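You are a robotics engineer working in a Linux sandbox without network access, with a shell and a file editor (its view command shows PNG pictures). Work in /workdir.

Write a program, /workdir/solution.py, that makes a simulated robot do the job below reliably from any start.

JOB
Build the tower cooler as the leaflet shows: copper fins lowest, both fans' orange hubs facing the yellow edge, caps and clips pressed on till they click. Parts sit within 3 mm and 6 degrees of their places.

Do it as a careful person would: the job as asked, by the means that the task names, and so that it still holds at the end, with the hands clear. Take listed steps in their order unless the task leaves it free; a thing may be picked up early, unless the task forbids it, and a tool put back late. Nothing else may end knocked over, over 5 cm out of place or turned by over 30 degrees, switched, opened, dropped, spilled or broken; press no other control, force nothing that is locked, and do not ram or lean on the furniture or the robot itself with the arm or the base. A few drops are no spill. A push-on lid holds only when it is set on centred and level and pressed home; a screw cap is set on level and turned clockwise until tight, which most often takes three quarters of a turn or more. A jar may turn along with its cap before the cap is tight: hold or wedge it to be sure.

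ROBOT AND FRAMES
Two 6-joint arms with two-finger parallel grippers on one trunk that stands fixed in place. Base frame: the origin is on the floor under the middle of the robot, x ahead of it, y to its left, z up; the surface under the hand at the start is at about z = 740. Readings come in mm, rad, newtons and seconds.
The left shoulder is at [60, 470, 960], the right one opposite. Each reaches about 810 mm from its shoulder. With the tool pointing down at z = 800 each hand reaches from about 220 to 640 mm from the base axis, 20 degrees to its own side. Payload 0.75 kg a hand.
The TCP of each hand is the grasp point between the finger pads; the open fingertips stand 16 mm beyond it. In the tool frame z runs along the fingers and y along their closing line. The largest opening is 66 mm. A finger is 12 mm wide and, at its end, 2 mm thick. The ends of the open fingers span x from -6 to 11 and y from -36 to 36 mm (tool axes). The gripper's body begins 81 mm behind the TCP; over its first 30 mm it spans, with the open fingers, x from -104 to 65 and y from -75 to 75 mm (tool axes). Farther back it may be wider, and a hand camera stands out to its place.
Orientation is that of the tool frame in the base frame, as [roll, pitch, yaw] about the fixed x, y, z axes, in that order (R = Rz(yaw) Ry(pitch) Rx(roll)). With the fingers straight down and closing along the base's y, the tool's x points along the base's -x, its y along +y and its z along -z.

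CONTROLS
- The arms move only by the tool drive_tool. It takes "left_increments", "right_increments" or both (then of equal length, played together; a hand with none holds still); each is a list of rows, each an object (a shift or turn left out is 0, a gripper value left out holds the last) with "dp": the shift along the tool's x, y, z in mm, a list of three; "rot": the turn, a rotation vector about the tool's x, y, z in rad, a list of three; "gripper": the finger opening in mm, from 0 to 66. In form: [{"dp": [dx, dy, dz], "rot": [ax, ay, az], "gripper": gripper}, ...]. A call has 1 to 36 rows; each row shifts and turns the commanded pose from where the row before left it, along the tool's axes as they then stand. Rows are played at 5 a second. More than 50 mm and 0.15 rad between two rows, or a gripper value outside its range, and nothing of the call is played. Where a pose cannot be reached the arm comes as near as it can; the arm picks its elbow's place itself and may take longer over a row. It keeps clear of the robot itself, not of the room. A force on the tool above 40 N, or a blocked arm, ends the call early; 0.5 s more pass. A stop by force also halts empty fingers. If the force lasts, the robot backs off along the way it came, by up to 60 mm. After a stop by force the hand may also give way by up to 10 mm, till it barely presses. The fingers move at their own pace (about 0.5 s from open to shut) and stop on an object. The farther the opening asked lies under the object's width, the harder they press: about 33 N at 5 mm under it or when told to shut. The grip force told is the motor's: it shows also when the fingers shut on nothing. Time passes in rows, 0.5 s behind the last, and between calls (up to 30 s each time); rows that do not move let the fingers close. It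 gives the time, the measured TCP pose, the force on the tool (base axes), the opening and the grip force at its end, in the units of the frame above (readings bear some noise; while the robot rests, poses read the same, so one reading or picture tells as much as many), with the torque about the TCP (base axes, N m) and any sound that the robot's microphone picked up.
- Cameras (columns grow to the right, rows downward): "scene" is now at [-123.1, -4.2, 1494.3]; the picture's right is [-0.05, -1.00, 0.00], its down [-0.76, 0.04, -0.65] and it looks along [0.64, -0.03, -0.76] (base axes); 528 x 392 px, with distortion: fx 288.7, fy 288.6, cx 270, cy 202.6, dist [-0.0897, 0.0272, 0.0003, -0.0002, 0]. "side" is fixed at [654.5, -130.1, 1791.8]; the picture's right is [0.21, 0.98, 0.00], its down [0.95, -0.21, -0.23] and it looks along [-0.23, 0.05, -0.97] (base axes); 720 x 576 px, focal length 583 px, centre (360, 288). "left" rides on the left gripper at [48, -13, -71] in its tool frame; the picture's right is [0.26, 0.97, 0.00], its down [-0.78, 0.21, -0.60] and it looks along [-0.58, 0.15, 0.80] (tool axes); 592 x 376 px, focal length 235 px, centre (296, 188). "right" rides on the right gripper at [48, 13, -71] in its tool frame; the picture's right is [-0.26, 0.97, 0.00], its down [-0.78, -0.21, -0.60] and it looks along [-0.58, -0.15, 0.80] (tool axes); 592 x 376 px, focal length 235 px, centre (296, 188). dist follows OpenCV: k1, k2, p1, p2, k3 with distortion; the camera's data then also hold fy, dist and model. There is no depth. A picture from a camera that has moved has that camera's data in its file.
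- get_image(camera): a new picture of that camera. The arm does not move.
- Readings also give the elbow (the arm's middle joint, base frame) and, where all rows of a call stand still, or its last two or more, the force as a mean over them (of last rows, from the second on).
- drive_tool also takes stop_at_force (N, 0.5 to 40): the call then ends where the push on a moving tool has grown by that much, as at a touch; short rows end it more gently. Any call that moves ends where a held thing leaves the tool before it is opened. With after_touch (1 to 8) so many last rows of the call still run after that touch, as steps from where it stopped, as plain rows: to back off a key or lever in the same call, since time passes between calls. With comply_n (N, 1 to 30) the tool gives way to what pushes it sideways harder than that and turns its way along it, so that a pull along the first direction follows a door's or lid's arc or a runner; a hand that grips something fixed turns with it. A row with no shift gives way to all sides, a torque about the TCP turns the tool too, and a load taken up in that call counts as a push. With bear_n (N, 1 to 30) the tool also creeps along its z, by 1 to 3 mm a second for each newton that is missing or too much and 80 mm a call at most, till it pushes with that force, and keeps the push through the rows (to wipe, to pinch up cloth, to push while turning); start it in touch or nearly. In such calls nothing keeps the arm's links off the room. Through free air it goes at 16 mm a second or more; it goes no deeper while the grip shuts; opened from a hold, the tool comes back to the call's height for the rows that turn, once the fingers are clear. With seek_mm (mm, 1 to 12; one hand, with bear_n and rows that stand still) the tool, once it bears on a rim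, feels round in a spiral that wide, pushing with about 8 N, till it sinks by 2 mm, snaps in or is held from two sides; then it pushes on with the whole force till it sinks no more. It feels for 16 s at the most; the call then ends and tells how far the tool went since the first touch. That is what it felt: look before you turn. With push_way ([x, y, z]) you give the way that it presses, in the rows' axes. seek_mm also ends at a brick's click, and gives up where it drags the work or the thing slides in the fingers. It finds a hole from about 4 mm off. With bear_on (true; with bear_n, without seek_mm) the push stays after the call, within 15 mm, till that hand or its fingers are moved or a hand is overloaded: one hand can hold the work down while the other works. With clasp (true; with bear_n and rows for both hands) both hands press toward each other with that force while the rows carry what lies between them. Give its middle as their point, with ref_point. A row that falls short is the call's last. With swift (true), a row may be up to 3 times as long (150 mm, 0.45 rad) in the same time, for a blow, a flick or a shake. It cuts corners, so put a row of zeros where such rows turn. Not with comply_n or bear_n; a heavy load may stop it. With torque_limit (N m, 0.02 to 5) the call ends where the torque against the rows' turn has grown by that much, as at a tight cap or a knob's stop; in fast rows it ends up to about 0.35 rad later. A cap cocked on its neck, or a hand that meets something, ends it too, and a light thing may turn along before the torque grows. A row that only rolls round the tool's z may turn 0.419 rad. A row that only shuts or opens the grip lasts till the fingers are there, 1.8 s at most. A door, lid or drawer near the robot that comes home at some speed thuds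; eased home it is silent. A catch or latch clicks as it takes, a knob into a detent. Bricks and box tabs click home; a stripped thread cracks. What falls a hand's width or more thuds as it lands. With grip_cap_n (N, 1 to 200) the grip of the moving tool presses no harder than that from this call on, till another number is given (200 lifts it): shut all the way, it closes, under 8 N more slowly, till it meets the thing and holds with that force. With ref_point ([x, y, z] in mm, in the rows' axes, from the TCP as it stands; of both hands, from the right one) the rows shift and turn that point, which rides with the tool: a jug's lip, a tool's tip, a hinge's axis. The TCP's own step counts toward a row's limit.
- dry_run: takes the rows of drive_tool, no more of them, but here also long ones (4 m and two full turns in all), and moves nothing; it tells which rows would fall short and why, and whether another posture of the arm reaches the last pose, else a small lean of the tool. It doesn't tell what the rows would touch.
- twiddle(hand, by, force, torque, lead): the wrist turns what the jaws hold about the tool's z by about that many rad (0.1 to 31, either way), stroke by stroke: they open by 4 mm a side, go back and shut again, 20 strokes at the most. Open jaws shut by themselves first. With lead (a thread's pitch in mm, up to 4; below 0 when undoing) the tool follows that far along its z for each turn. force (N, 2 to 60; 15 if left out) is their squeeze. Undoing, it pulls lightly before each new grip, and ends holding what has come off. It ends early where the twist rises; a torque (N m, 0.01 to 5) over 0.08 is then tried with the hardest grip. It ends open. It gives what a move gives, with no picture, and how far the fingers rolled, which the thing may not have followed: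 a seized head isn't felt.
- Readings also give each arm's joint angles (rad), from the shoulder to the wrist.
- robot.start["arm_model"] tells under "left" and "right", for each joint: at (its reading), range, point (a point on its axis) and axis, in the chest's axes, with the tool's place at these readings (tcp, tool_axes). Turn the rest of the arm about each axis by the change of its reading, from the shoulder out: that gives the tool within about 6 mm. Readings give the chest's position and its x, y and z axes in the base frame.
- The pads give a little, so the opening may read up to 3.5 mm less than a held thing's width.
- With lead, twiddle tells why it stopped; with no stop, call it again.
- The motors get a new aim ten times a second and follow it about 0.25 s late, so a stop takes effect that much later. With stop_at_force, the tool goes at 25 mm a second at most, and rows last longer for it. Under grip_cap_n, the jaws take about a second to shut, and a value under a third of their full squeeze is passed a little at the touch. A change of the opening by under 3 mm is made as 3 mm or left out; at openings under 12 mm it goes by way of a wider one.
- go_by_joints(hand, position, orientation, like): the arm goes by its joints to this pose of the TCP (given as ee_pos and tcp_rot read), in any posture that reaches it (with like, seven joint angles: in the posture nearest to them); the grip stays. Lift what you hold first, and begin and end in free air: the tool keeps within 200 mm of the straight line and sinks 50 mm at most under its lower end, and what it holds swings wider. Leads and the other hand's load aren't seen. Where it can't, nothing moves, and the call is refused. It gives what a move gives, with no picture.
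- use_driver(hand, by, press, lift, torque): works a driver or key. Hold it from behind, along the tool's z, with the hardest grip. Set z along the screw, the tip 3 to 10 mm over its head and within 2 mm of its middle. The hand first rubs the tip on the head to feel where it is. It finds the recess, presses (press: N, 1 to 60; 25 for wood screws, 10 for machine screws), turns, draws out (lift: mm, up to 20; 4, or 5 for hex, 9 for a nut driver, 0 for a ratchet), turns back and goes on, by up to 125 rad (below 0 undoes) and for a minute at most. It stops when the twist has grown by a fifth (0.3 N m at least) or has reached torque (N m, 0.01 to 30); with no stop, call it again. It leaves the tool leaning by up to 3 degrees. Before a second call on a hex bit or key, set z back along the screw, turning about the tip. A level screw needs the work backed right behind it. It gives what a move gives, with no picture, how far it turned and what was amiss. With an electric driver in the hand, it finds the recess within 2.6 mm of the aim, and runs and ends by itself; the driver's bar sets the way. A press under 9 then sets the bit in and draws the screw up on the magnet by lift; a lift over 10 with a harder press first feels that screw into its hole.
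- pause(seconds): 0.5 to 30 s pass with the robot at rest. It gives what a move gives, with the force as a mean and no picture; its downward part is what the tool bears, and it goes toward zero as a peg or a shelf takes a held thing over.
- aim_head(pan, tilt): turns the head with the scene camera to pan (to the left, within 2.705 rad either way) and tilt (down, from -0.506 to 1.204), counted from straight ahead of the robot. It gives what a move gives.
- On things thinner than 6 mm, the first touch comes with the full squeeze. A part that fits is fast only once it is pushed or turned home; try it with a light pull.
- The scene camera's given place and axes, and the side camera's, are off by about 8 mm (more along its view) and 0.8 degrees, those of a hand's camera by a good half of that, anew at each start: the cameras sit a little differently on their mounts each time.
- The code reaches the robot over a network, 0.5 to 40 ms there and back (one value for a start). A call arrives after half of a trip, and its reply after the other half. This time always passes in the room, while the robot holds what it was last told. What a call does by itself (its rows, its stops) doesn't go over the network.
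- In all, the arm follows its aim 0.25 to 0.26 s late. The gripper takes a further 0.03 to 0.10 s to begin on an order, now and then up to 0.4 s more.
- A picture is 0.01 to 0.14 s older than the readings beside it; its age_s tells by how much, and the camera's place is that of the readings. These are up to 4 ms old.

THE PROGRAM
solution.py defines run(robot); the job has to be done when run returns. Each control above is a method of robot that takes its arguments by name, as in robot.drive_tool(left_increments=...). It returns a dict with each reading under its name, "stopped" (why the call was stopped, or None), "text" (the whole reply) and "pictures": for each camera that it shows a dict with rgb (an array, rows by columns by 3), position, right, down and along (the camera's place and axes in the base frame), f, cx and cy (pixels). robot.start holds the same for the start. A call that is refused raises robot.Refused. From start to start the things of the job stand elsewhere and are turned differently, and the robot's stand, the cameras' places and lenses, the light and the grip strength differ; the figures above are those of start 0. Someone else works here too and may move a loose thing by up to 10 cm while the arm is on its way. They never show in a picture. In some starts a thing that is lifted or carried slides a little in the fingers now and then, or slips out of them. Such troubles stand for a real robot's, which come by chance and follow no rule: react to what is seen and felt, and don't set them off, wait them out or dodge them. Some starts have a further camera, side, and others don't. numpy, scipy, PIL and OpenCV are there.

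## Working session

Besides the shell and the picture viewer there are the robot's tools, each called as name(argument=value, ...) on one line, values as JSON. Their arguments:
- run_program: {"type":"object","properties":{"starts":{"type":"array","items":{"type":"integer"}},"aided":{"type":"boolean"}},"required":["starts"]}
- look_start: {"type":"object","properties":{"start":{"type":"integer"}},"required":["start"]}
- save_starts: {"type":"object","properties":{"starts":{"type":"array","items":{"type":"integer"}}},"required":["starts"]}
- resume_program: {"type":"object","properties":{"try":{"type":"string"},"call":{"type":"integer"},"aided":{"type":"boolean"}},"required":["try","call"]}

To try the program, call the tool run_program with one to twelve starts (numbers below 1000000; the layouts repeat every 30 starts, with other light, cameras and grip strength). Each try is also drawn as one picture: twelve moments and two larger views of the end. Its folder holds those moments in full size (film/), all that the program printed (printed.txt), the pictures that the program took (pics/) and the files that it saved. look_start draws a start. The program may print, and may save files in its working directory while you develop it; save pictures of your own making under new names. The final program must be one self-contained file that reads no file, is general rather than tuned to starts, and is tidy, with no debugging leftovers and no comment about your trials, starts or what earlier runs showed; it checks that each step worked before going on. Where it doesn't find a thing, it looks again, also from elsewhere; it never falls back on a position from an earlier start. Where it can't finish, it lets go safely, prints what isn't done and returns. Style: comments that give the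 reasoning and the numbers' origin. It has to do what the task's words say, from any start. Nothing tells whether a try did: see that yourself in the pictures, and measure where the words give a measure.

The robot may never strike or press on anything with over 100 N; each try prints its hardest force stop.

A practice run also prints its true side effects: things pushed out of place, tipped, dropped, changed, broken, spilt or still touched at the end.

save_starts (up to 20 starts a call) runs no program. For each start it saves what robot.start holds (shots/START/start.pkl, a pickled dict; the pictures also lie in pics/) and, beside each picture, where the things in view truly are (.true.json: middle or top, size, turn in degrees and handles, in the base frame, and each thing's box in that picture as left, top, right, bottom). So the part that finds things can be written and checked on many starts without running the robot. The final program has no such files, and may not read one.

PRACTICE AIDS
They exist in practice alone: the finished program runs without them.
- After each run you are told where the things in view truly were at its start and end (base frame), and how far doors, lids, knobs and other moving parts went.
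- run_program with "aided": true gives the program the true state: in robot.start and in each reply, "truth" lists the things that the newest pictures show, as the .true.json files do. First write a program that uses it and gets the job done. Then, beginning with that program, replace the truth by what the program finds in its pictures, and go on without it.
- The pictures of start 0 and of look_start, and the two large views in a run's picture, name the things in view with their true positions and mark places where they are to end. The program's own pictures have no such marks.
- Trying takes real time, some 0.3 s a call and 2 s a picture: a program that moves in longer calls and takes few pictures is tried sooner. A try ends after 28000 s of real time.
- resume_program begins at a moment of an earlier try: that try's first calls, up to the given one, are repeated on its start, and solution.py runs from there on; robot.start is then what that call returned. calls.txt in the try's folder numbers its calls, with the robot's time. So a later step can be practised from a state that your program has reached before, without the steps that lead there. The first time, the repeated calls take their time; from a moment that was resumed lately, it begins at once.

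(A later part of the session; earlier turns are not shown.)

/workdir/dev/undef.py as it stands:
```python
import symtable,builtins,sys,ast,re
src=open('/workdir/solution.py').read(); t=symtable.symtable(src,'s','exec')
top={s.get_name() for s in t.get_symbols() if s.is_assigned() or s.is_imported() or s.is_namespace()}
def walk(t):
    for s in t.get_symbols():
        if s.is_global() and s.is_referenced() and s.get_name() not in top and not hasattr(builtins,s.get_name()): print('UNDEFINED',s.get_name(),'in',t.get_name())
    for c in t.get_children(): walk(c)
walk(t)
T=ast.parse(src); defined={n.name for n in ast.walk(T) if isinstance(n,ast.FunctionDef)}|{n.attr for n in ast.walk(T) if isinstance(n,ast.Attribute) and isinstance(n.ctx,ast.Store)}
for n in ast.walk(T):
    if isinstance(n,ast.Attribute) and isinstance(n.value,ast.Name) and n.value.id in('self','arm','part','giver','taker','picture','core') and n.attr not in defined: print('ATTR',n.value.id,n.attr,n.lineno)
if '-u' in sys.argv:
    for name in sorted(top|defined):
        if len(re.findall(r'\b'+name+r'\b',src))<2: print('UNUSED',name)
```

View /workdir/v/a.png

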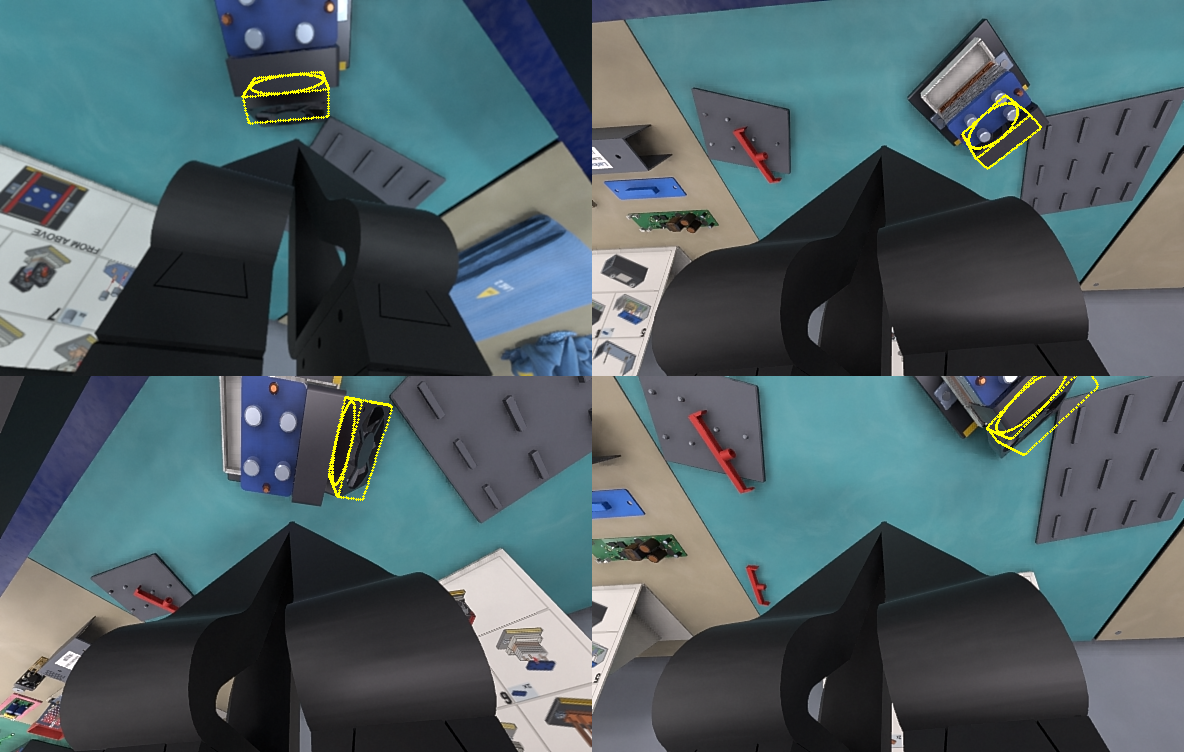

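```bash
cd /workdir && wc -l src/*.py && cat mk.sh && ls runs | tail -15
```

```text
    88 src/a_geom.py
    93 src/b_shape.py
   146 src/c_parts.py
   201 src/d_picture.py
   265 src/e_arm.py
   241 src/f_sight.py
   172 src/g_world.py
   257 src/h_bench.py
   333 src/i_plan.py
   327 src/j_skills.py
   147 src/k_site.py
   244 src/l_fitting.py
   111 src/m_job.py
    11 src/z_run.py
  2636 total
#!/bin/bash
# mk.sh exp/eN.py  -> experiment build ; no arg -> production build
cd /workdir; if [ -n "$1" ]; then cat src/[a-z]_*.py exp/logger.py $1 > solution.py; else cat src/[a-z]_*.py > solution.py; fi; python -m py_compile solution.py
python dev/undef.py
041_start5
041_start6
041_start7
041_start8
041_start9
042_start10
042_start11
042_start12
042_start13
042_start14
042_start15
042_start16
042_start17
042_start18
042_start19
```

```bash
cd /workdir && cat src/h_bench.py | cut -c1-170
```

```text
# Views that cover the bench: (x, y, the way the camera looks).  The second set looks from other
# sides, for what the first one missed.
VIEWS = [{"right": [(300, -110, 0.2), (420, -110, 0.2), (540, -110, 0.2), (670, -110, 0.2), (670, -380, 0.2), (540, -380, 0.2),
                    (420, -380, 0.2), (300, -380, 0.2), (400, -270, 1.7), (450, -80, 1.7), (520, -380, -1.2)],
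          "left": [(300, 170, -0.2), (420, 170, -0.2), (540, 170, -0.2), (620, 60, -0.2), (400, 20, -1.8), (430, 250, 1.0)]},
         {"right": [(x, y, yaw) for y, yaw in ((-480, -1.0), (-330, 1.2), (-180, -0.6), (-30, 1.2)) for x in (290, 430, 570, 690)],
          "left": [(x, y, yaw) for y, yaw in ((300, -1.2), (120, 0.6)) for x in (300, 450, 600)]}]
CELL = BENCH[1, 0] - BENCH[0, 0]
GRID = len(set(BENCH[:, 1])), len(set(BENCH[:, 0]))
NOWHERE = np.zeros(GRID, bool)


def cells(points):
    """Row and column of the bench's grid under each point."""
    index = np.clip(np.rint((points[..., 1::-1] - BENCH[0, 1::-1]) / CELL), 0, np.subtract(GRID, 1)).astype(int)
    return index[..., 0], index[..., 1]


def footprint(kind, pose, margin=0.0):
    """The grid cells under a part."""
    mask = np.zeros(GRID, np.uint8)
    cv2.fillConvexPoly(mask, cv2.convexHull(np.array(cells(corners_of(kind, pose))[::-1], np.int32).T.copy()), 1)
    return cv2.dilate(mask, cv2.getStructuringElement(cv2.MORPH_ELLIPSE, (2 * round(margin / CELL) + 1,) * 2)) > 0


def middle(part):
    return centre_of(part.kind, part.pose)


def believed(stays):
    """The best attested stays of each kind.  Larger parts go first, and what would stand
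    inside one of them is some detail of it."""
    chosen = []
    for kind, count in COUNTS.items():
        taken = np.zeros(GRID, bool)
        for part in chosen:
            if part.kind != "cover" or kind == "fan":
                taken |= footprint(part.kind, part.pose, 20 if kind == "fan" and part.kind in ("copper", "aluminium") else 0)
        candidates = [s for s in stays if s.kind == kind and (kind == "clip" or not taken[cells(middle(s))])]
        chosen += sorted(candidates, key=lambda s: -s.evidence)[:count]
    return chosen


class Bench:
    """The parts that are still loose, the tower, and where the mat is bare."""

    def __init__(self, robot):
        self.arms = [Arm(robot, "left"), Arm(robot, "right")]
        self.loose = []
        self.lost = []                  # parts that are not where they were
        self.core = None
        self.sited = False              # whether the core stands where it is to be built on
        self.built = []                 # (kind, pose on the core) of what has been put on
        self.tower = SHAPES["core"]
        self.mat = np.zeros(GRID, bool)

    def other(self, arm):
        return self.arms[arm is self.arms[0]]

    def shape_of(self, part):
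        return self.tower if part is self.core else SHAPES[part.kind]

    def standing(self, but=None):
        return [part for part in self.loose + [self.core] if part not in (None, but)]

    def add_to_tower(self, kind, seat):
        """The more play a part has on the tower, the less its edges say about where the rods are."""
        self.built.append((kind, seat))
        self.tower = Shape().add(self.tower).add(SHAPES[kind], seat, {"cap": 1.0, "cover": 0.5, "cradle": 0.5}.get(kind, 0.1))

    def take_away(self, part):
        """What lay with bare mat all round it leaves bare mat."""
        self.loose.remove(part)
        under = footprint(part.kind, part.pose, 12 if part.kind == "fan" else 8)
        around = footprint(part.kind, part.pose, 20) & ~under
        for other in self.standing():
            around &= ~footprint(other.kind, other.pose, 8)
        if around.any() and self.mat[around].mean() > 0.85:
            self.mat |= under

    def lose(self, part):
        """Note that a part has to be looked for; returns the trouble to be raised."""
        if part in self.loose:
            self.take_away(part)
        self.lost.append(part)
        return Trouble("the %s is not where it was" % part.kind)

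    def note_mat(self, picture):
        pixels = picture.project(BENCH + TABLE * UP)
        bare = cv2.erode(colours(picture)["mat"].astype(np.uint8), np.ones((2, 2), np.uint8))
        self.mat |= (picture.shows(pixels) & (picture.at(bare, pixels) > 0)).reshape(GRID)

    def look(self, arm):
        picture = arm.look()
        self.note_mat(picture)
        return picture

    def view(self, arm, target, distance, yaw=None):
        """A picture of a place, or None if the arm cannot get one."""
        pose = arm.viewpoint(np.asarray(target, float), distance, yaw)
        if pose is not None and arm.load is None:
            self.other(arm).park()
            arm.travel(pose, grip=0)
            return arm.look()

    def nearest_arm(self, place):
        return min(self.arms, key=lambda arm: (arm.load is not None, norm(place - arm.shoulder)))

    def closer_views(self, part, k):
        """Two views from either side of a part; the larger k, the more from the side."""
        place = middle(part)
        arm = self.nearest_arm(place)
        if part.kind == "fan" and k and not part.awkward:       # its faces show best at the wide picture's ends
            outward = np.arctan2(*(place - arm.shoulder)[1::-1])
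            return [(arm, place + side * (60 + 30 * k) * part.pose[:3, 1], 250, outward + wrap(heading(part.pose) - outward, np.pi)) for side in (-1, 1)]
        return [(arm, place + side * 50 * part.pose[:3, level_axis(part.pose)], 260, side * (0.4 + 0.5 * k)) for side in (-1, 1)]

    def wide_views(self, views):
        return [(arm, (x, y, TABLE), 370, yaw) for arm in self.arms[::-1] for x, y, yaw in views[arm.side]]

    # ---- finding everything
    def survey(self):
        """Look over the whole bench, and again closely at whatever stays doubtful."""
        pictures, sightings = [], []

        def take(views):
            for picture in filter(None, (self.view(*view) for view in views)):
                pictures.append(copy.copy(picture))     # without the large maps that are made next
                sightings.extend(Sighting(picture, kind, fit) for kind, fit in parts_in(picture))
            return believed(reconciled(self.arms, sightings))

        for views in VIEWS:
            parts = take(self.wide_views(views))
            for k in range(3):
                closer = [view for part in parts if part.doubtful for view in self.closer_views(part, k)]
                parts = take(closer) if closer else parts
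            if len(parts) == sum(COUNTS.values()) and not any(part.doubtful for part in parts):
                break
        while pictures:
            picture = pictures.pop()
            picture.camera = picture.arm.pose_at(picture.q) @ picture.arm.mount
            self.note_mat(picture)
        for part in parts:
            print("   survey", part.kind, part.pose[:3, 3], round(lean(part.pose) / DEG), round(part.evidence, 2), round(part.hub, 2))
            part.settle()
            if part.kind == "cap" and any(p.kind == "cover" and footprint(p.kind, p.pose)[cells(middle(part))] for p in parts):
                part.pose = level(part.pose, TABLE + PLATE)
        # What has not been seen is searched for one by one, beginning in the middle of the bench.
        self.lost = [Stay(kind, shift(450, -100, TABLE)) for kind in COUNTS for _ in range(COUNTS[kind] - sum(p.kind == kind for p in parts))]
        self.core = next(part for part in parts + self.lost if part.kind == "core")
        self.loose = [part for part in parts if part is not self.core]

    # ---- finding one part again
    def screens_for(self, part):
        """(shape, pose) of what may hide some of a part."""
        return [(self.shape_of(p), p.pose) for p in self.standing(part) if norm(p.pose[:3, 3] - part.pose[:3, 3]) < 160]

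    def unaccounted(self, part, pose):
        """Whether what was seen at this pose can be this part: it is not one that is known, or some detail of one."""
        place, (apart, clear) = centre_of(part.kind, pose), (8, 3) if part.kind == "cap" else (14, 0)
        return corners_of(part.kind, pose)[:, 2].min() > TABLE - 20 and all(
            norm(middle(p) - place) > apart if p.kind == part.kind else self.shape_of(p).depth(carry(inv(p.pose), place[None]))[0] < -clear
            for p in self.standing(part))

    def strays(self, picture, part):
        """Sightings of this part's kind, however it lies, that no known part accounts for."""
        kind, others = part.kind, self.standing(part)
        tower = [(self.tower, self.core.pose)] * (part is not self.core)

        def unknown(fit):
            return self.unaccounted(part, fit.pose)

        if kind == "cap":       # a sighting does not tell its height, so the known caps are blanked out
            for pose in [p.pose for p in others if p.kind == kind] + [self.core.pose @ seat for k, seat in self.built if k == kind]:
                picture.blind |= picture.outline(SHAPES[kind], pose, 2)
            fits = sorted(caps_in(picture, tower), key=lambda fit: norm((fit.pose - part.pose)[:2, 3]))
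            return [Sighting(picture, kind, fit) for fit in fits]
        fits = list(filter(unknown, sighted(picture, kind, lies_of(kind)[0])))
        if not any(fit.share > 0.85 for fit in fits):
            on_tower = BENCH[norm((BENCH - self.core.pose[:3, 3])[:, :2], axis=1) < 75]
            for lie, (rise, places) in itertools.product(lies_of(kind), ((0, BENCH), (40, on_tower), (100, on_tower))):
                fits += filter(unknown, sighted(picture, kind, lie._replace(rest=shift(z=rise) @ lie.rest), True, places))
        return [Sighting(picture, kind, fit, tower) for fit in distinct(fits, lambda pose: centre_of(kind, pose))]

    def sight_again(self, picture, part, stay):
        """The sighting, if any, of a lost part near where it was last seen."""
        if part.kind == "cap":
            misses = [(norm(picture.project(s.pose[:3, 3]) - picture.project(stay.pose[:3, 3])), s) for s in self.strays(picture, part)]
            return [s for miss, s in sorted(misses, key=lambda item: item[0])[:1] if miss < 25]

        def fit_from(pose, spread):
            starts = [turned(pose, a * DEG, centre) for a in (-6, 0, 6)]
            fit = picture.find(SHAPES[part.kind], starts, 20, spread, screens, 5)
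            return picture.fit(SHAPES[part.kind], fit.pose, spread, screens=screens)

        screens, centre = self.screens_for(stay) if part is not self.core else (), centre_of(part.kind, np.eye(4))
        # From some sides a clip or a cradle looks much the same whichever way up it is.
        rolled = [shift(*centre) @ turn(y=a * DEG) @ shift(*-centre) for a in {"clip": (0, 90, 180, 270), "cradle": (0, 180)}.get(part.kind, (0,))]
        fit = max((fit_from(stay.pose @ roll, (15, 15, 15, 0.15, 0.15, 0.15)) for roll in rolled), key=lambda fit: fit.merit)
        square = grounded(part.kind, fit.pose)
        if square is not None:      # that is how most things come to rest, so it is believed if it fits about as well
            other = fit_from(square, prior_in(inv(square)[:3, :3], (15, 15, 2, 0.008, 0.008, 0.15)))
            fit = other if other.share > fit.share - 0.04 else fit
        return [Sighting(picture, part.kind, fit, screens)] * (fit.share > PROOF[part.kind][0] and fit.seen > 50)

    def examine(self, part, sighting):
        """Whether further views bear out this sighting of a lost part; if so it gets its new pose."""
        sightings = [sighting]
        stay = consensus(sightings)
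        for k in range(3):
            for picture in filter(None, (self.view(*view) for view in self.closer_views(stay, k))):
                sightings += self.sight_again(picture, part, stay)
                stay = consensus(sightings)
            print("   examine", part.kind, middle(stay), round(lean(stay.pose) / DEG), [(round(s.share, 2), s in stay.sightings) for s in sightings], round(stay.hub, 2))
            if len(stay.sightings) <= k + 1:
                return False
            if not stay.doubtful:
                break
        if stay.doubtful or corners_of(part.kind, stay.pose)[:, 2].min() < TABLE - 7 or not self.unaccounted(part, stay.pose):
            return False
        stay.settle()
        part.pose, part.flat, part.rest = stay.pose, stay.flat, stay.rest
        return True

    def find_again(self, part, everywhere=True):
        """Look for a lost part, first around its last place; whether it was found."""
        last, tried = part.pose[:3, 3] * (1, 1, 0) + TABLE * UP, []
        views = [(self.nearest_arm(last), last, 340, yaw) for yaw in (None, 1.0, -1.0)]
        views += [view for more in VIEWS if everywhere for view in self.wide_views(more)]
        for picture in filter(None, (self.view(*view) for view in views)):
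            self.note_mat(picture)
            if part is self.core and self.built:        # its colours are covered up by now
                if self.measure(picture, part, 110, range(-40, 41, 10), least=0.6):
                    return True
                continue
            for sighting in self.strays(picture, part):
                if sum(norm(centre_of(part.kind, sighting.pose) - place) < 25 for place in tried) < 2:
                    tried.append(centre_of(part.kind, sighting.pose))
                    if self.examine(part, sighting):
                        self.loose += [part] * (part is not self.core)
                        return True
        return False

    # ---- finding one part exactly
    def measure(self, picture, part, reach, turns=(0,), screens=(), least=0.5):
        """Update a part's pose from a picture, if at least this share of its edges is found."""
        screens = list(screens) + self.screens_for(part)
        if part.kind == "cap":
            fit = cap_near(picture, part.pose, reach)
        else:
            start, spread = part.resting(), (10, 10, 1.5, 0.004, 0.004, 0.1) if part.flat else (10, 10, 2.5, 0.025, 0.025, 0.1)
            fit = picture.find(self.shape_of(part), [turned(start, a * DEG) for a in turns], reach, prior_in(inv(start)[:3, :3], spread), screens)
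        print("   measure", part.kind, round(fit.share, 2), round(fit.seen), offset(part.pose, fit.pose) * (1, 1, 1, 57, 57, 57),
              "" if part.kind == "cap" else painted(picture, PAINT[part.kind], fit.pose)[:, 0])
        if fit.share > least:
            part.pose = fit.pose
        return fit.share > least
```

```bash
cd /workdir && cat src/g_world.py src/f_sight.py | cut -c1-170
```

```text
# ======================================================================================
# The bench: where the parts lie.  The same sightings teach the arms' errors, because a part
# that lies still has to appear in one place, level, from every posture of both arms.
# ======================================================================================
COUNTS = {"core": 1, "cradle": 1, "cover": 1, "copper": 2, "aluminium": 4, "fan": 2, "clip": 2, "cap": 4}
ERROR_SPREAD = np.array([0.012, 0.012, 0.012, 0.035, 0.03, 0.07, 6, 3, 4, 1, 1, 1, 0.005, 0.005, 0.005])
READING_SPREAD = np.array([0.4, 0.4, 0.4, 0.004, 0.004, 0.004])     # what these errors leave unexplained
HALF_TURN = turn(z=np.pi)


class Sighting:
    def __init__(self, picture, kind, fit, screens=()):
        self.arm, self.q, self.kind, self.share = picture.arm, picture.q, kind, fit.share
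        self.seen = inv(picture.camera) @ fit.pose
        self.hub = hub_vote(picture, fit.pose, screens) if kind == "fan" else 0.0
        self.misfit = 0.0       # against the other sightings of the part: the sum of six squared deviations
        # Blur makes a part look a little larger or smaller, so its distance is less sure than the fit says.
        along = np.r_[carry(inv(fit.pose), picture.eye), 0, 0, 0] * 0.012
        self.variance = inv(fit.info + np.diag([1e-4] * 3 + [1.0] * 3)) + np.outer(along, along)

    @property
    def pose(self):
        return self.arm.pose_at(self.q) @ self.arm.mount @ self.seen

    def turn_like(self, pose):
        """All but the core look the same after half a turn, and a cap after any."""
        if self.kind == "cap":
            self.seen = self.seen @ turn(z=heading(pose) - heading(self.pose))
        elif self.kind != "core" and self.pose[:3, 0] @ pose[:3, 0] < 0:
            flip = np.array([-1, -1, 1, -1, -1, 1])
            self.seen, self.hub, self.variance = self.seen @ HALF_TURN, -self.hub, self.variance * np.outer(flip, flip)

    def linearise(self, pose):
        """The miss against this pose, and its change with each of the arm's errors."""
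        frames = [shift(*self.arm.errors[6:9]) @ T for T in self.arm.chain(self.q + self.arm.errors[:6])]
        here = frames[-1] @ step(self.arm.errors[9:]) @ self.arm.mount @ self.seen
        axes = np.array([T[:3, k] for T, k in zip(frames, JOINT_AXES)] + list(frames[-1][:3, :3].T))
        pivots = np.array([T[:3, 3] for T in frames[:6] + frames[-1:] * 3])
        turns = np.c_[np.cross(axes, here[:3, 3] - pivots), axes]
        shifts = np.c_[np.vstack([np.eye(3), axes[6:]]), np.zeros((6, 3))]
        twists = np.vstack([turns[:6], shifts, turns[6:]])
        return offset(pose, here), (twists.reshape(-1, 3) @ pose[:3, :3]).reshape(-1, 6).T


class Stay:
    """A part's time in one place, with the sightings of it there."""

    def __init__(self, kind, pose, sightings=()):
        self.kind, self.pose, self.sightings = kind, pose, list(sightings)
        self.rest = shift(z=TABLE + 3) if kind == "cap" else RESTS[kind][0]     # a pose with its height and tilt
        self.flat = kind not in ("cap", "clip")     # whether those are sure, as it lies on the mat or on its pegs
        self.failed = []                            # the hand's poses, in its frame, that did not take it

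    def lay(self, pose, flat, rest=None):
        self.pose, self.rest, self.flat, self.failed = pose, pose if rest is None else rest, flat, []

    def resting(self):
        """The pose, put back to the known height and tilt; one picture tells those too poorly."""
        pose = self.pose @ turn(*np.cross(self.rest[2, :3], self.pose[2, :3]))
        return shift(z=self.rest[2, 3] - pose[2, 3]) @ pose

    @property
    def evidence(self):
        return sum(s.share - 0.55 for s in self.sightings)

    @property
    def hub(self):
        return sum(s.hub for s in self.sightings)

    @property
    def doubtful(self):
        """It takes two or three sightings to be sure of a part, and a sight of a fan's face."""
        return self.evidence < 0.6 or (self.kind == "fan" and abs(self.hub) < 0.3 and not self.awkward)

    @property
    def awkward(self):
        """Whether it lies so that no grip suits it."""
        return self.kind != "cap" and (lean(self.pose) > 120 * DEG if self.kind == "clip" else lean(self.pose) > 40 * DEG)

    def settle(self):
        """Round the pose off to the way that the part must be lying."""
        if self.hub < 0:
            self.pose = self.pose @ HALF_TURN
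        above = self.pose[2, 3] - TABLE
        if self.kind == "cap" and above < 12.5:       # on the mat, or on something 8 mm thick
            self.pose = level(self.pose, TABLE + 8 * (above > 3.8))
        elif self.kind != "cap" and not self.flat:
            if self.kind == "fan":      # it is the same on each of its edges
                self.pose = max((self.pose @ FAN_FACE @ turn(z=k * np.pi / 2) @ inv(FAN_FACE) for k in range(4)), key=lambda pose: pose[2, 2])
            rests = [on_mat(self.kind, tilt_of(self.pose))] + [lie.rest for lie in lies_of(self.kind) if self.kind != "clip"]
            rests = [rest for rest in rests if (np.abs(self.pose[2] - rest[2]) < (0.05, 0.04, 0.12, 3.5)).all()]
            self.lay(self.pose, bool(rests), *rests[:1])
            self.pose = self.resting()

    def rest_error(self):
        """How far the pose is from lying as expected, in deviations, and the derivative."""
        up = self.pose[2, :3]
        tilt = 0.003 if self.flat or self.kind == "cap" else 0.07 if self.kind == "clip" else 0.3
        spread = np.array([tilt, tilt, tilt, 1.0 if self.flat else 10.0])
        J = np.zeros((4, 6))
        J[:3, 3:], J[3, :3] = np.cross(np.eye(3), up), up
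        return (self.pose[2] - self.rest[2]) / spread, J / spread[:, None]


def adjust(arms, stays, rounds=4):
    """Least squares over the stays' poses and the errors of both arms or none; outliers fade out."""
    size = 15 * len(arms) + 6 * len(stays)
    for _ in range(rounds):
        H, g = np.zeros((size, size)), np.zeros(size)
        for k, arm in enumerate(arms):
            own = np.arange(15 * k, 15 * k + 15)
            H[own, own] += ERROR_SPREAD ** -2
            g[own] += arm.errors / ERROR_SPREAD ** 2
        for k, stay in enumerate(stays):
            own = 15 * len(arms) + np.arange(6 * k, 6 * k + 6)
            miss, J = stay.rest_error()
            H[np.ix_(own, own)] += J.T @ J + 1e-6 * np.eye(6)
            g[own] += J.T @ miss
            for s in stay.sightings:
                s.turn_like(stay.pose)
                miss, J = s.linearise(stay.pose)
                W = inv(s.variance + J[:, 9:] * READING_SPREAD ** 2 @ J[:, 9:].T)
                s.misfit = miss @ W @ miss
                W /= 1 + s.misfit / 10
                J, both = (np.c_[J, -np.eye(6)], np.r_[15 * arms.index(s.arm) + np.arange(15), own]) if arms else (-np.eye(6), own)
                H[np.ix_(both, both)] += J.T @ W @ J
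                g[both] += J.T @ W @ miss
        change = -np.linalg.solve(H, g)
        for k, arm in enumerate(arms):
            arm.errors = arm.errors + change[15 * k:15 * k + 15]
        for stay, d in zip(stays, change[15 * len(arms):].reshape(-1, 6)):
            stay.pose = stay.pose @ step(d)


def consensus(sightings):
    """The stay on which most of these sightings of one part agree, however it may lie."""
    stays = [Stay(s.kind, s.pose, sightings) for s in sightings[::-1]]
    for stay in stays:
        stay.lay(stay.pose, False)
        adjust([], [stay])
        stay.sightings = [s for s in sightings if s.misfit < 50]
    best = max(stays, key=lambda stay: stay.evidence)
    adjust([], [best])
    return best


def grouped(sightings, gate):
    """Sightings of one kind that agree within gate(kind) become one stay."""
    stays = []
    for s in sorted(sightings, key=lambda s: -s.share):
        pose = s.pose
        if s.kind != "clip":        # along the line of sight to the height at which it should be
            eye, height = (s.arm.pose_at(s.q) @ s.arm.mount)[:3, 3], Stay(s.kind, pose).rest[2, 3]
            pose = shift(*eye + (pose[:3, 3] - eye) * (height - eye[2]) / (pose[2, 3] - eye[2])) @ turn(z=heading(pose))
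        period = 2 * np.pi if s.kind in ("core", "clip") else np.pi
        near = [(norm(stay.pose[:2, 3] - pose[:2, 3]), k) for k, stay in enumerate(stays) if stay.kind == s.kind
                and (s.kind == "cap" or abs(wrap(heading(stay.pose, 1) - heading(pose, 1), period)) < 0.35)]
        if near and min(near)[0] < gate(s.kind):
            stays[min(near)[1]].sightings.append(s)
        else:
            stays.append(Stay(s.kind, pose, [s]))
    return stays


def reconciled(arms, sightings):
    """Before the arms are known, only the parts that exist once can be matched between pictures."""
    sure = [s for s in sightings if s.kind not in ("fan", "cap", "clip")]
    adjust(arms, grouped(sure, lambda kind: 90 if COUNTS[kind] == 1 else 0), 6)
    adjust(arms, grouped(sure, lambda kind: 25))
    stays = grouped(sightings, lambda kind: 11 if kind == "cap" else 15)
    adjust(arms, stays)
    return stays
# ======================================================================================
# Sighting parts anywhere in a picture: colours propose, edges decide.
# ======================================================================================
MAT = np.array([83.0, 142.0, 148.0])    # the mat's usual colour serves as the white balance


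@functools.lru_cache(1)
def colours(picture):
    """Masks by name.  Hue is in degrees, saturation runs to 1 and value to 255."""
    def split(rgb):
        h, s, v = cv2.split(cv2.cvtColor(rgb, cv2.COLOR_RGB2HSV))
        return h, s, v, (h > 165) & (h < 200) & (s > 0.3) & (v > 50) & (picture.blind == 0)

    rgb = picture.image
    mat = split(rgb)[3]
    if mat.sum() > 1500:
        rgb = (rgb * MAT / np.median(rgb[mat], axis=0)).astype(np.float32)
    h, s, v, mat = split(rgb)
    warmth = (rgb[..., 0] - rgb[..., 2]) / (v + 1)
    copper = (h >= 11) & (h < 34) & (s > 0.38) & (v > 45)
    dark = (v < 55) | ((v < 110) & (s < 0.3))
    return {"mat": mat, "copper": copper, "dark": dark, "frame": dark | copper,
            "red": ((h > 340) | (h < 11)) & (s > 0.35) & (v > 45),
            "yellow": (h > 38) & (h < 75) & (s > 0.42) & (v > 110),
            "blue": (h > 208) & (h < 245) & (s > 0.42) & (v > 55),
            "pale": (v > 125) & (s < 0.25) & (warmth < 0.1)}


def ring(x, y, z):
    points = lattice(np.linspace(-x, x, 6), np.linspace(-y, y, 5), z)
    return points[(np.abs(points[:, 0]) == x) | (np.abs(points[:, 1]) == y)]


def plate_paint(colour):
    return [(colour, True, lattice((-34, -25, -8, 8, 25, 34), (-16, -5, 5, 16), PLATE)), (colour, False, ring(47, 29, 4))]


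# For each kind: (colour, whether it must be there or must not, points in the part's frame).
PAINT = {
    "copper": plate_paint("copper"), "aluminium": plate_paint("pale"), "cover": plate_paint("blue"),
    "cradle": [("pale", True, lattice((-38, -10, 10, 38), (-45, -18, 18, 45), 17)), ("pale", False, ring(53, 60, 11))],
    "core": [("copper", True, lattice((-32, 0, 32), (-13, 13), BLOCK_TOP)),
             ("yellow", True, lattice(np.linspace(-54, 54, 7), -51.5, 16)),
             ("dark", True, lattice((-57, 57), (-38, 34, 47), 16))],
    "fan": [("frame", True, np.vstack([lattice((-35, -18, 0, 18, 35), (-8, 8), 78), lattice((-35, 35), (-8, 8), (4, 14, 66))])),
            ("frame", False, np.vstack([ring(46, 18, 82), ring(46, 18, 0)]))],
    "clip": [("red", True, np.vstack([lattice(0, np.linspace(-47, 47, 7), 20), lattice(0, 0, (4, 8, 12))])),
             ("red", False, np.vstack([lattice(0, (-45, -25, 0, 25, 45), 33), lattice(0, (-30, -18, 18, 30), 6)]))]}
# How each kind is found lying: packs lie on pegs in a tray, a clip on its side, where the
# socket props it up by 6 degrees.  Each is (pose, turn after which it looks the same).
RESTS = {"copper": (shift(z=TABLE + 15), np.pi), "aluminium": (shift(z=TABLE + 15), np.pi),
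         "cover": (shift(z=TABLE), np.pi), "cradle": (shift(z=TABLE), np.pi), "core": (shift(z=TABLE), 2 * np.pi),
         "fan": (shift(z=TABLE), np.pi), "clip": (shift(z=TABLE + 10) @ turn(y=96 * DEG), 2 * np.pi)}
# And how else it may lie after a fall.
TUMBLES = {"fan": [(turn(x=90 * DEG), np.pi / 2)], "clip": [(np.eye(4), np.pi), (turn(y=np.pi), np.pi)],
           "cradle": [(turn(x=np.pi), np.pi), (turn(x=90 * DEG), 2 * np.pi), (turn(y=90 * DEG), 2 * np.pi)],
           **dict.fromkeys(("copper", "aluminium", "cover"), [(turn(x=90 * DEG), np.pi)])}
Lie = collections.namedtuple("Lie", "rest period paint")
# The least share of edges and agreement of colours at which a sighting is believed.
PROOF = {"core": (0.66, 0.7), "cradle": (0.73, 0.72), "copper": (0.76, 0.8), "aluminium": (0.75, 0.82),
         "cover": (0.75, 0.8), "fan": (0.65, 0.7), "clip": (0.64, 0.82)}
BENCH = lattice(np.arange(170, 800, 4), np.arange(-640, 520, 4), 0)


def painted(picture, patches, pose, slides=np.zeros((1, 3))):
    """For each slide of the pose, how well each patch agrees; what is out of sight counts half."""
    scores = []
    for colour, wanted, points in patches:
        pixels = picture.project(carry(pose, points) + slides[:, None])
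        scores.append(np.where(picture.shows(pixels), picture.at(colours(picture)[colour], pixels) == wanted, 0.5).mean(1))
    return np.array(scores)


def lies_of(kind):
    """The ways in which a part can lie, the usual one first."""
    lies, inside = [Lie(*RESTS[kind], PAINT[kind])], PAINT[kind][0]
    for axes, period in TUMBLES.get(kind, ()):
        x, y, z = np.ptp(corners_of(kind, axes), axis=0) / 2
        rest = shift(*(TABLE + z) * UP - centre_of(kind, axes)) @ axes
        around = np.vstack([ring(x + 6, y + 6, height) for height in (TABLE, TABLE + 2 * z)])
        lies.append(Lie(rest, period, [inside, (inside[0], False, carry(inv(rest), around))]))
    return lies


def proposals(picture, lie, least, places):
    """Poses at these places at which the colours look like a part that lies this way, best first."""
    (colour, _, points), found = lie.paint[0], []
    pixels = picture.project(places + (0, 0, carry(lie.rest, points)[:, 2].max()))
    seeds = places[picture.shows(pixels) & picture.at(cv2.dilate(colours(picture)[colour].astype(np.uint8), np.ones((3, 3))) > 0, pixels)]
    for yaw in np.arange(0, lie.period - 0.01, 10 * DEG):
        pose = turn(z=yaw) @ lie.rest
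        middle = shift(*-carry(pose, points).mean(0)[:2]) @ pose
        slides = seeds[painted(picture, [(colour, True, points[::3])], middle, seeds)[0] > 0.65]
        scores = painted(picture, lie.paint, middle, slides)
        good = (scores[0] > 0.7) & (scores.min(0) > 0.45) & (scores.mean(0) > least)
        found += [(score, slide, middle) for score, slide in zip(scores.mean(0)[good], slides[good])]
    found.sort(key=lambda item: -item[0])
    kept = []
    for score, slide, middle in found:
        if len(kept) < 7 and all(norm(slide - other) > 24 for other, _ in kept):
            kept.append((slide, shift(*slide) @ middle))
    return [pose for _, pose in kept]


def turned(pose, angle, about=(0, 0, 0)):
    """The pose turned about the vertical through one of its points."""
    pivot = carry(pose, about)
    return shift(*pivot) @ turn(z=angle) @ shift(*-pivot) @ pose


def sighted(picture, kind, lie, tumbled=False, places=BENCH):
    """Fits for the parts of a kind that the picture shows well.  What has tumbled may lie higher
    or lower than it should, or lean on something."""
    shape, (least_share, least_paint), found = SHAPES[kind], PROOF[kind], []
    spread, tilts = (8, 15, 8, 0.15, 0.15, 0.15) if kind == "clip" else (15, 15, 8, 0.03, 0.03, 0.15), [(0, 0)]
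    if tumbled:
        spread, least_paint = (15, 15, 15, 0.25, 0.25, 0.25), least_paint - 0.08
        tilts += [(0.3, 0), (-0.3, 0), (0, 0.25), (0, -0.25)]
    for pose in proposals(picture, lie, least_paint - 0.04, places):
        pivot = pose @ inv(lie.rest) @ shift(*centre_of(kind, lie.rest))
        starts = [pivot @ turn(*tilt, a * DEG) @ inv(pivot) @ pose for a in (-8, 0, 8) for tilt in tilts]
        fit = picture.find(shape, starts, 7, spread, keep=1 + len(tilts))
        if tumbled:
            fit = picture.fit(shape, fit.pose, spread)
        in_view = fit.seen / picture.edges_of(shape, fit.pose, whole=True)[:, 13].sum()
        if fit.share > least_share and in_view > 0.55 and painted(picture, lie.paint, fit.pose).mean() > least_paint:
            found.append(fit)
    return found


def distinct(fits, place):
    """The fits, best first, less those whose place(pose) is that of a better one."""
    fits = sorted(fits, key=lambda fit: -fit.merit)
    return [fit for k, fit in enumerate(fits) if all(norm(place(fit.pose) - place(better.pose)) > 22 for better in fits[:k])]


def parts_in(picture):
    """(kind, fit) for all that lies as usual."""
    return ([(kind, fit) for kind in PROOF for fit in distinct(sighted(picture, kind, lies_of(kind)[0]), lambda pose: pose[:3, 3])]
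            + [("cap", fit) for fit in caps_in(picture)])


def caps_in(picture, grounds=()):
    """Fits for the pale blobs of a cap's size, on the bench or on one of the grounds (shape, pose).
    Each pins down only the line of sight."""
    pale = colours(picture)["pale"].astype(np.uint8)
    count, labels, stats, middles = cv2.connectedComponentsWithStats(pale)
    thickness = cv2.distanceTransform(pale, cv2.DIST_L2, 5)
    found = []
    for i in np.flatnonzero(stats[1:, cv2.CC_STAT_AREA] > 10) + 1:
        x, y, w, h, area = stats[i]
        place = picture.on_plane(middles[i], TABLE + 12)
        for shape, pose in grounds:
            ray = np.linspace(picture.eye, place, 200)
            hits = ray[shape.depth(carry(inv(pose), ray - 10 * UP)) > 0]
            place = hits[0] if len(hits) else place
        sight = place - picture.eye
        scale = sight @ picture.camera[:3, 2] / picture.focal                 # mm per pixel
        size = area * scale ** 2 * (unit(sight) @ picture.camera[:3, 2])      # a cap shows 113 to 180 square mm
        radius = thickness[y:y + h, x:x + w][labels[y:y + h, x:x + w] == i].max() * scale
        if (65 < size < 300 and radius > 3.8 and area > 0.5 * w * h and picture.shows(np.array([[x, y], [x + w, y + h]])).all()
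                and (place[:2] > BENCH[0, :2]).all() and (place[:2] < BENCH[-1, :2]).all()):
            info = np.zeros((6, 6))
            info[:3, :3] = (np.eye(3) - np.outer(unit(sight), unit(sight))) / (1.0 + scale) ** 2
            found.append(Fit(shift(*place - 10 * UP), info, 0.8, 1.0))
    return found


def tilt_of(pose):
    """Degrees: 0 for what is upright, 90 for what lies on its side, 180 for what is upside down."""
    return 90 * round(lean(pose) / (90 * DEG))


def cap_at(place, tilt, yaw=0.0):
    """The pose of a cap with its middle at this place."""
    return shift(*place) @ turn(z=yaw) @ turn(y=tilt * DEG) @ shift(z=-6)


def on_mat(kind, tilt):
    """How a part rests on the mat, upright or with this tilt."""
    if kind == "cap":
        return cap_at((0, 0, TABLE + 6), tilt)
    return shift(z=TABLE + 7.7) @ turn(y=96 * DEG) if kind == "clip" and tilt else shift(z=TABLE)


def grounded(kind, pose):
    """The pose with the lowest face square on the mat, if it is within 15 degrees and 8 mm of that; else None."""
    up = pose[2, :3]
    square = pose @ turn(*np.cross(np.sign(up) * (np.abs(up) > np.cos(15 * DEG)), up))
    square = shift(*(centre_of(kind, pose) - centre_of(kind, square))[:2], TABLE - corners_of(kind, square)[:, 2].min()) @ square
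    near = np.abs(up).max() > np.cos(15 * DEG) and abs(centre_of(kind, square) - centre_of(kind, pose))[2] < 8
    return square if near and kind != "clip" else None


def cap_merit(picture, fit):
    """From above, a cap on its side is nearly a square.  But its highlights run along its
    axis, and its open end is dark."""
    pose, eye = fit.pose, carry(inv(fit.pose), picture.eye) - (0, 0, 6)
    facing = unit(eye)[2]
    grey = picture.image.sum(2)
    side = carry(pose, 6 * unit(eye * (1, 1, 0)) + lattice((-2, 0, 2), (-2, 0, 2), (3, 5, 7, 9)))
    axis = unit(picture.project(side[0] + pose[:3, 2]) - picture.project(side[0]))
    slopes = np.stack([picture.at(slope, picture.project(side)).sum(1) for slope in picture.slopes], 1)
    stripes = 1 - 2 * ((slopes @ axis) ** 2).sum() / ((slopes ** 2).sum() + 1) if abs(facing) < 0.7 else 0.0
    end = 12.3 * (facing > 0)
    centre = picture.at(grey, picture.project(carry(pose, lattice((-1, 1), (-1, 1), end)))).mean()
    rim = picture.at(grey, picture.project(carry(pose, np.c_[circle(0, 0, 4.4), np.full(20, end)]))).mean()
    hole = np.clip((0.85 - centre / (rim + 1)) / 0.15, -1, 1) if abs(facing) > 0.4 else 0.0
    return fit.share + 0.12 * min(stripes, 0.3) - 0.1 * np.sign(facing) * hole


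def cap_near(picture, expected, reach):
    """The fit of a cap near the expected one, however it lies."""
    shape, place, fits = SHAPES["cap"], carry(expected, (0, 0, 6)), []
    yaw = heading(expected, 1) - np.pi / 2
    for tilt, turns in ((0, 1), (180, 1), (90, 12)):
        spread = (8, 8, 8, 0.3 if tilt == 90 else 0.01, 0.01, 0.01)
        for pose in picture.search(shape, [cap_at(place, tilt, yaw + k * np.pi / 6) for k in range(turns)], reach, keep=1 + turns):
            fits.append(picture.fit(shape, pose, spread, (2.5, 1.5, 1.2)))
    fit = max(fits, key=lambda fit: cap_merit(picture, fit) + 0.06 * (fit.pose[:3, 2] @ expected[:3, 2] > 0.8))
    # So small a thing tells its distance badly, but it rests as expected, on the mat, or on a plate 8 mm thick.
    pixel, tilt, yaw = picture.project(carry(fit.pose, (0, 0, 6))), tilt_of(fit.pose), heading(fit.pose, 1) - np.pi / 2
    spread = (0.3, 5, 5, 0.1, 0.01, 0.01) if tilt == 90 else (5, 5, 0.3, 0.01, 0.01, 0.01)
    fits = [picture.fit(shape, cap_at(picture.on_plane(pixel, z), tilt, yaw), spread, (1.5, 1.2)) for z in (place[2], TABLE + 6, TABLE + 14)]
    print("   heights", [round(fit.share, 2) for fit in fits], round(place[2] - TABLE - 6))
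    return max(fits, key=lambda fit: fit.share + 0.04 * (fit is fits[0]))


def hub_vote(picture, pose, screens):
    """Positive if this fan's orange hub is on its -y face, negative if on the other; 0 if the
    picture cannot tell."""
    eye = carry(inv(pose), picture.eye) - (0, 0, 40)
    side = np.sign(eye[1])
    facing = (abs(eye[1]) - 12.5) / norm(eye)
    points = carry(pose, lattice((-5, 0, 5), 12 * side, (35, 40, 45)))
    pixels = picture.project(points)
    hidden = any(shape.hides(carry(inv(T), picture.eye), carry(inv(T), points)).any() for shape, T in screens)
    if facing < 0.15 or hidden or not picture.shows(pixels).all():
        return 0.0
    orange = picture.at(colours(picture)["copper"], pixels).mean()
    return -side * facing * (2 * orange - 0.5)
```

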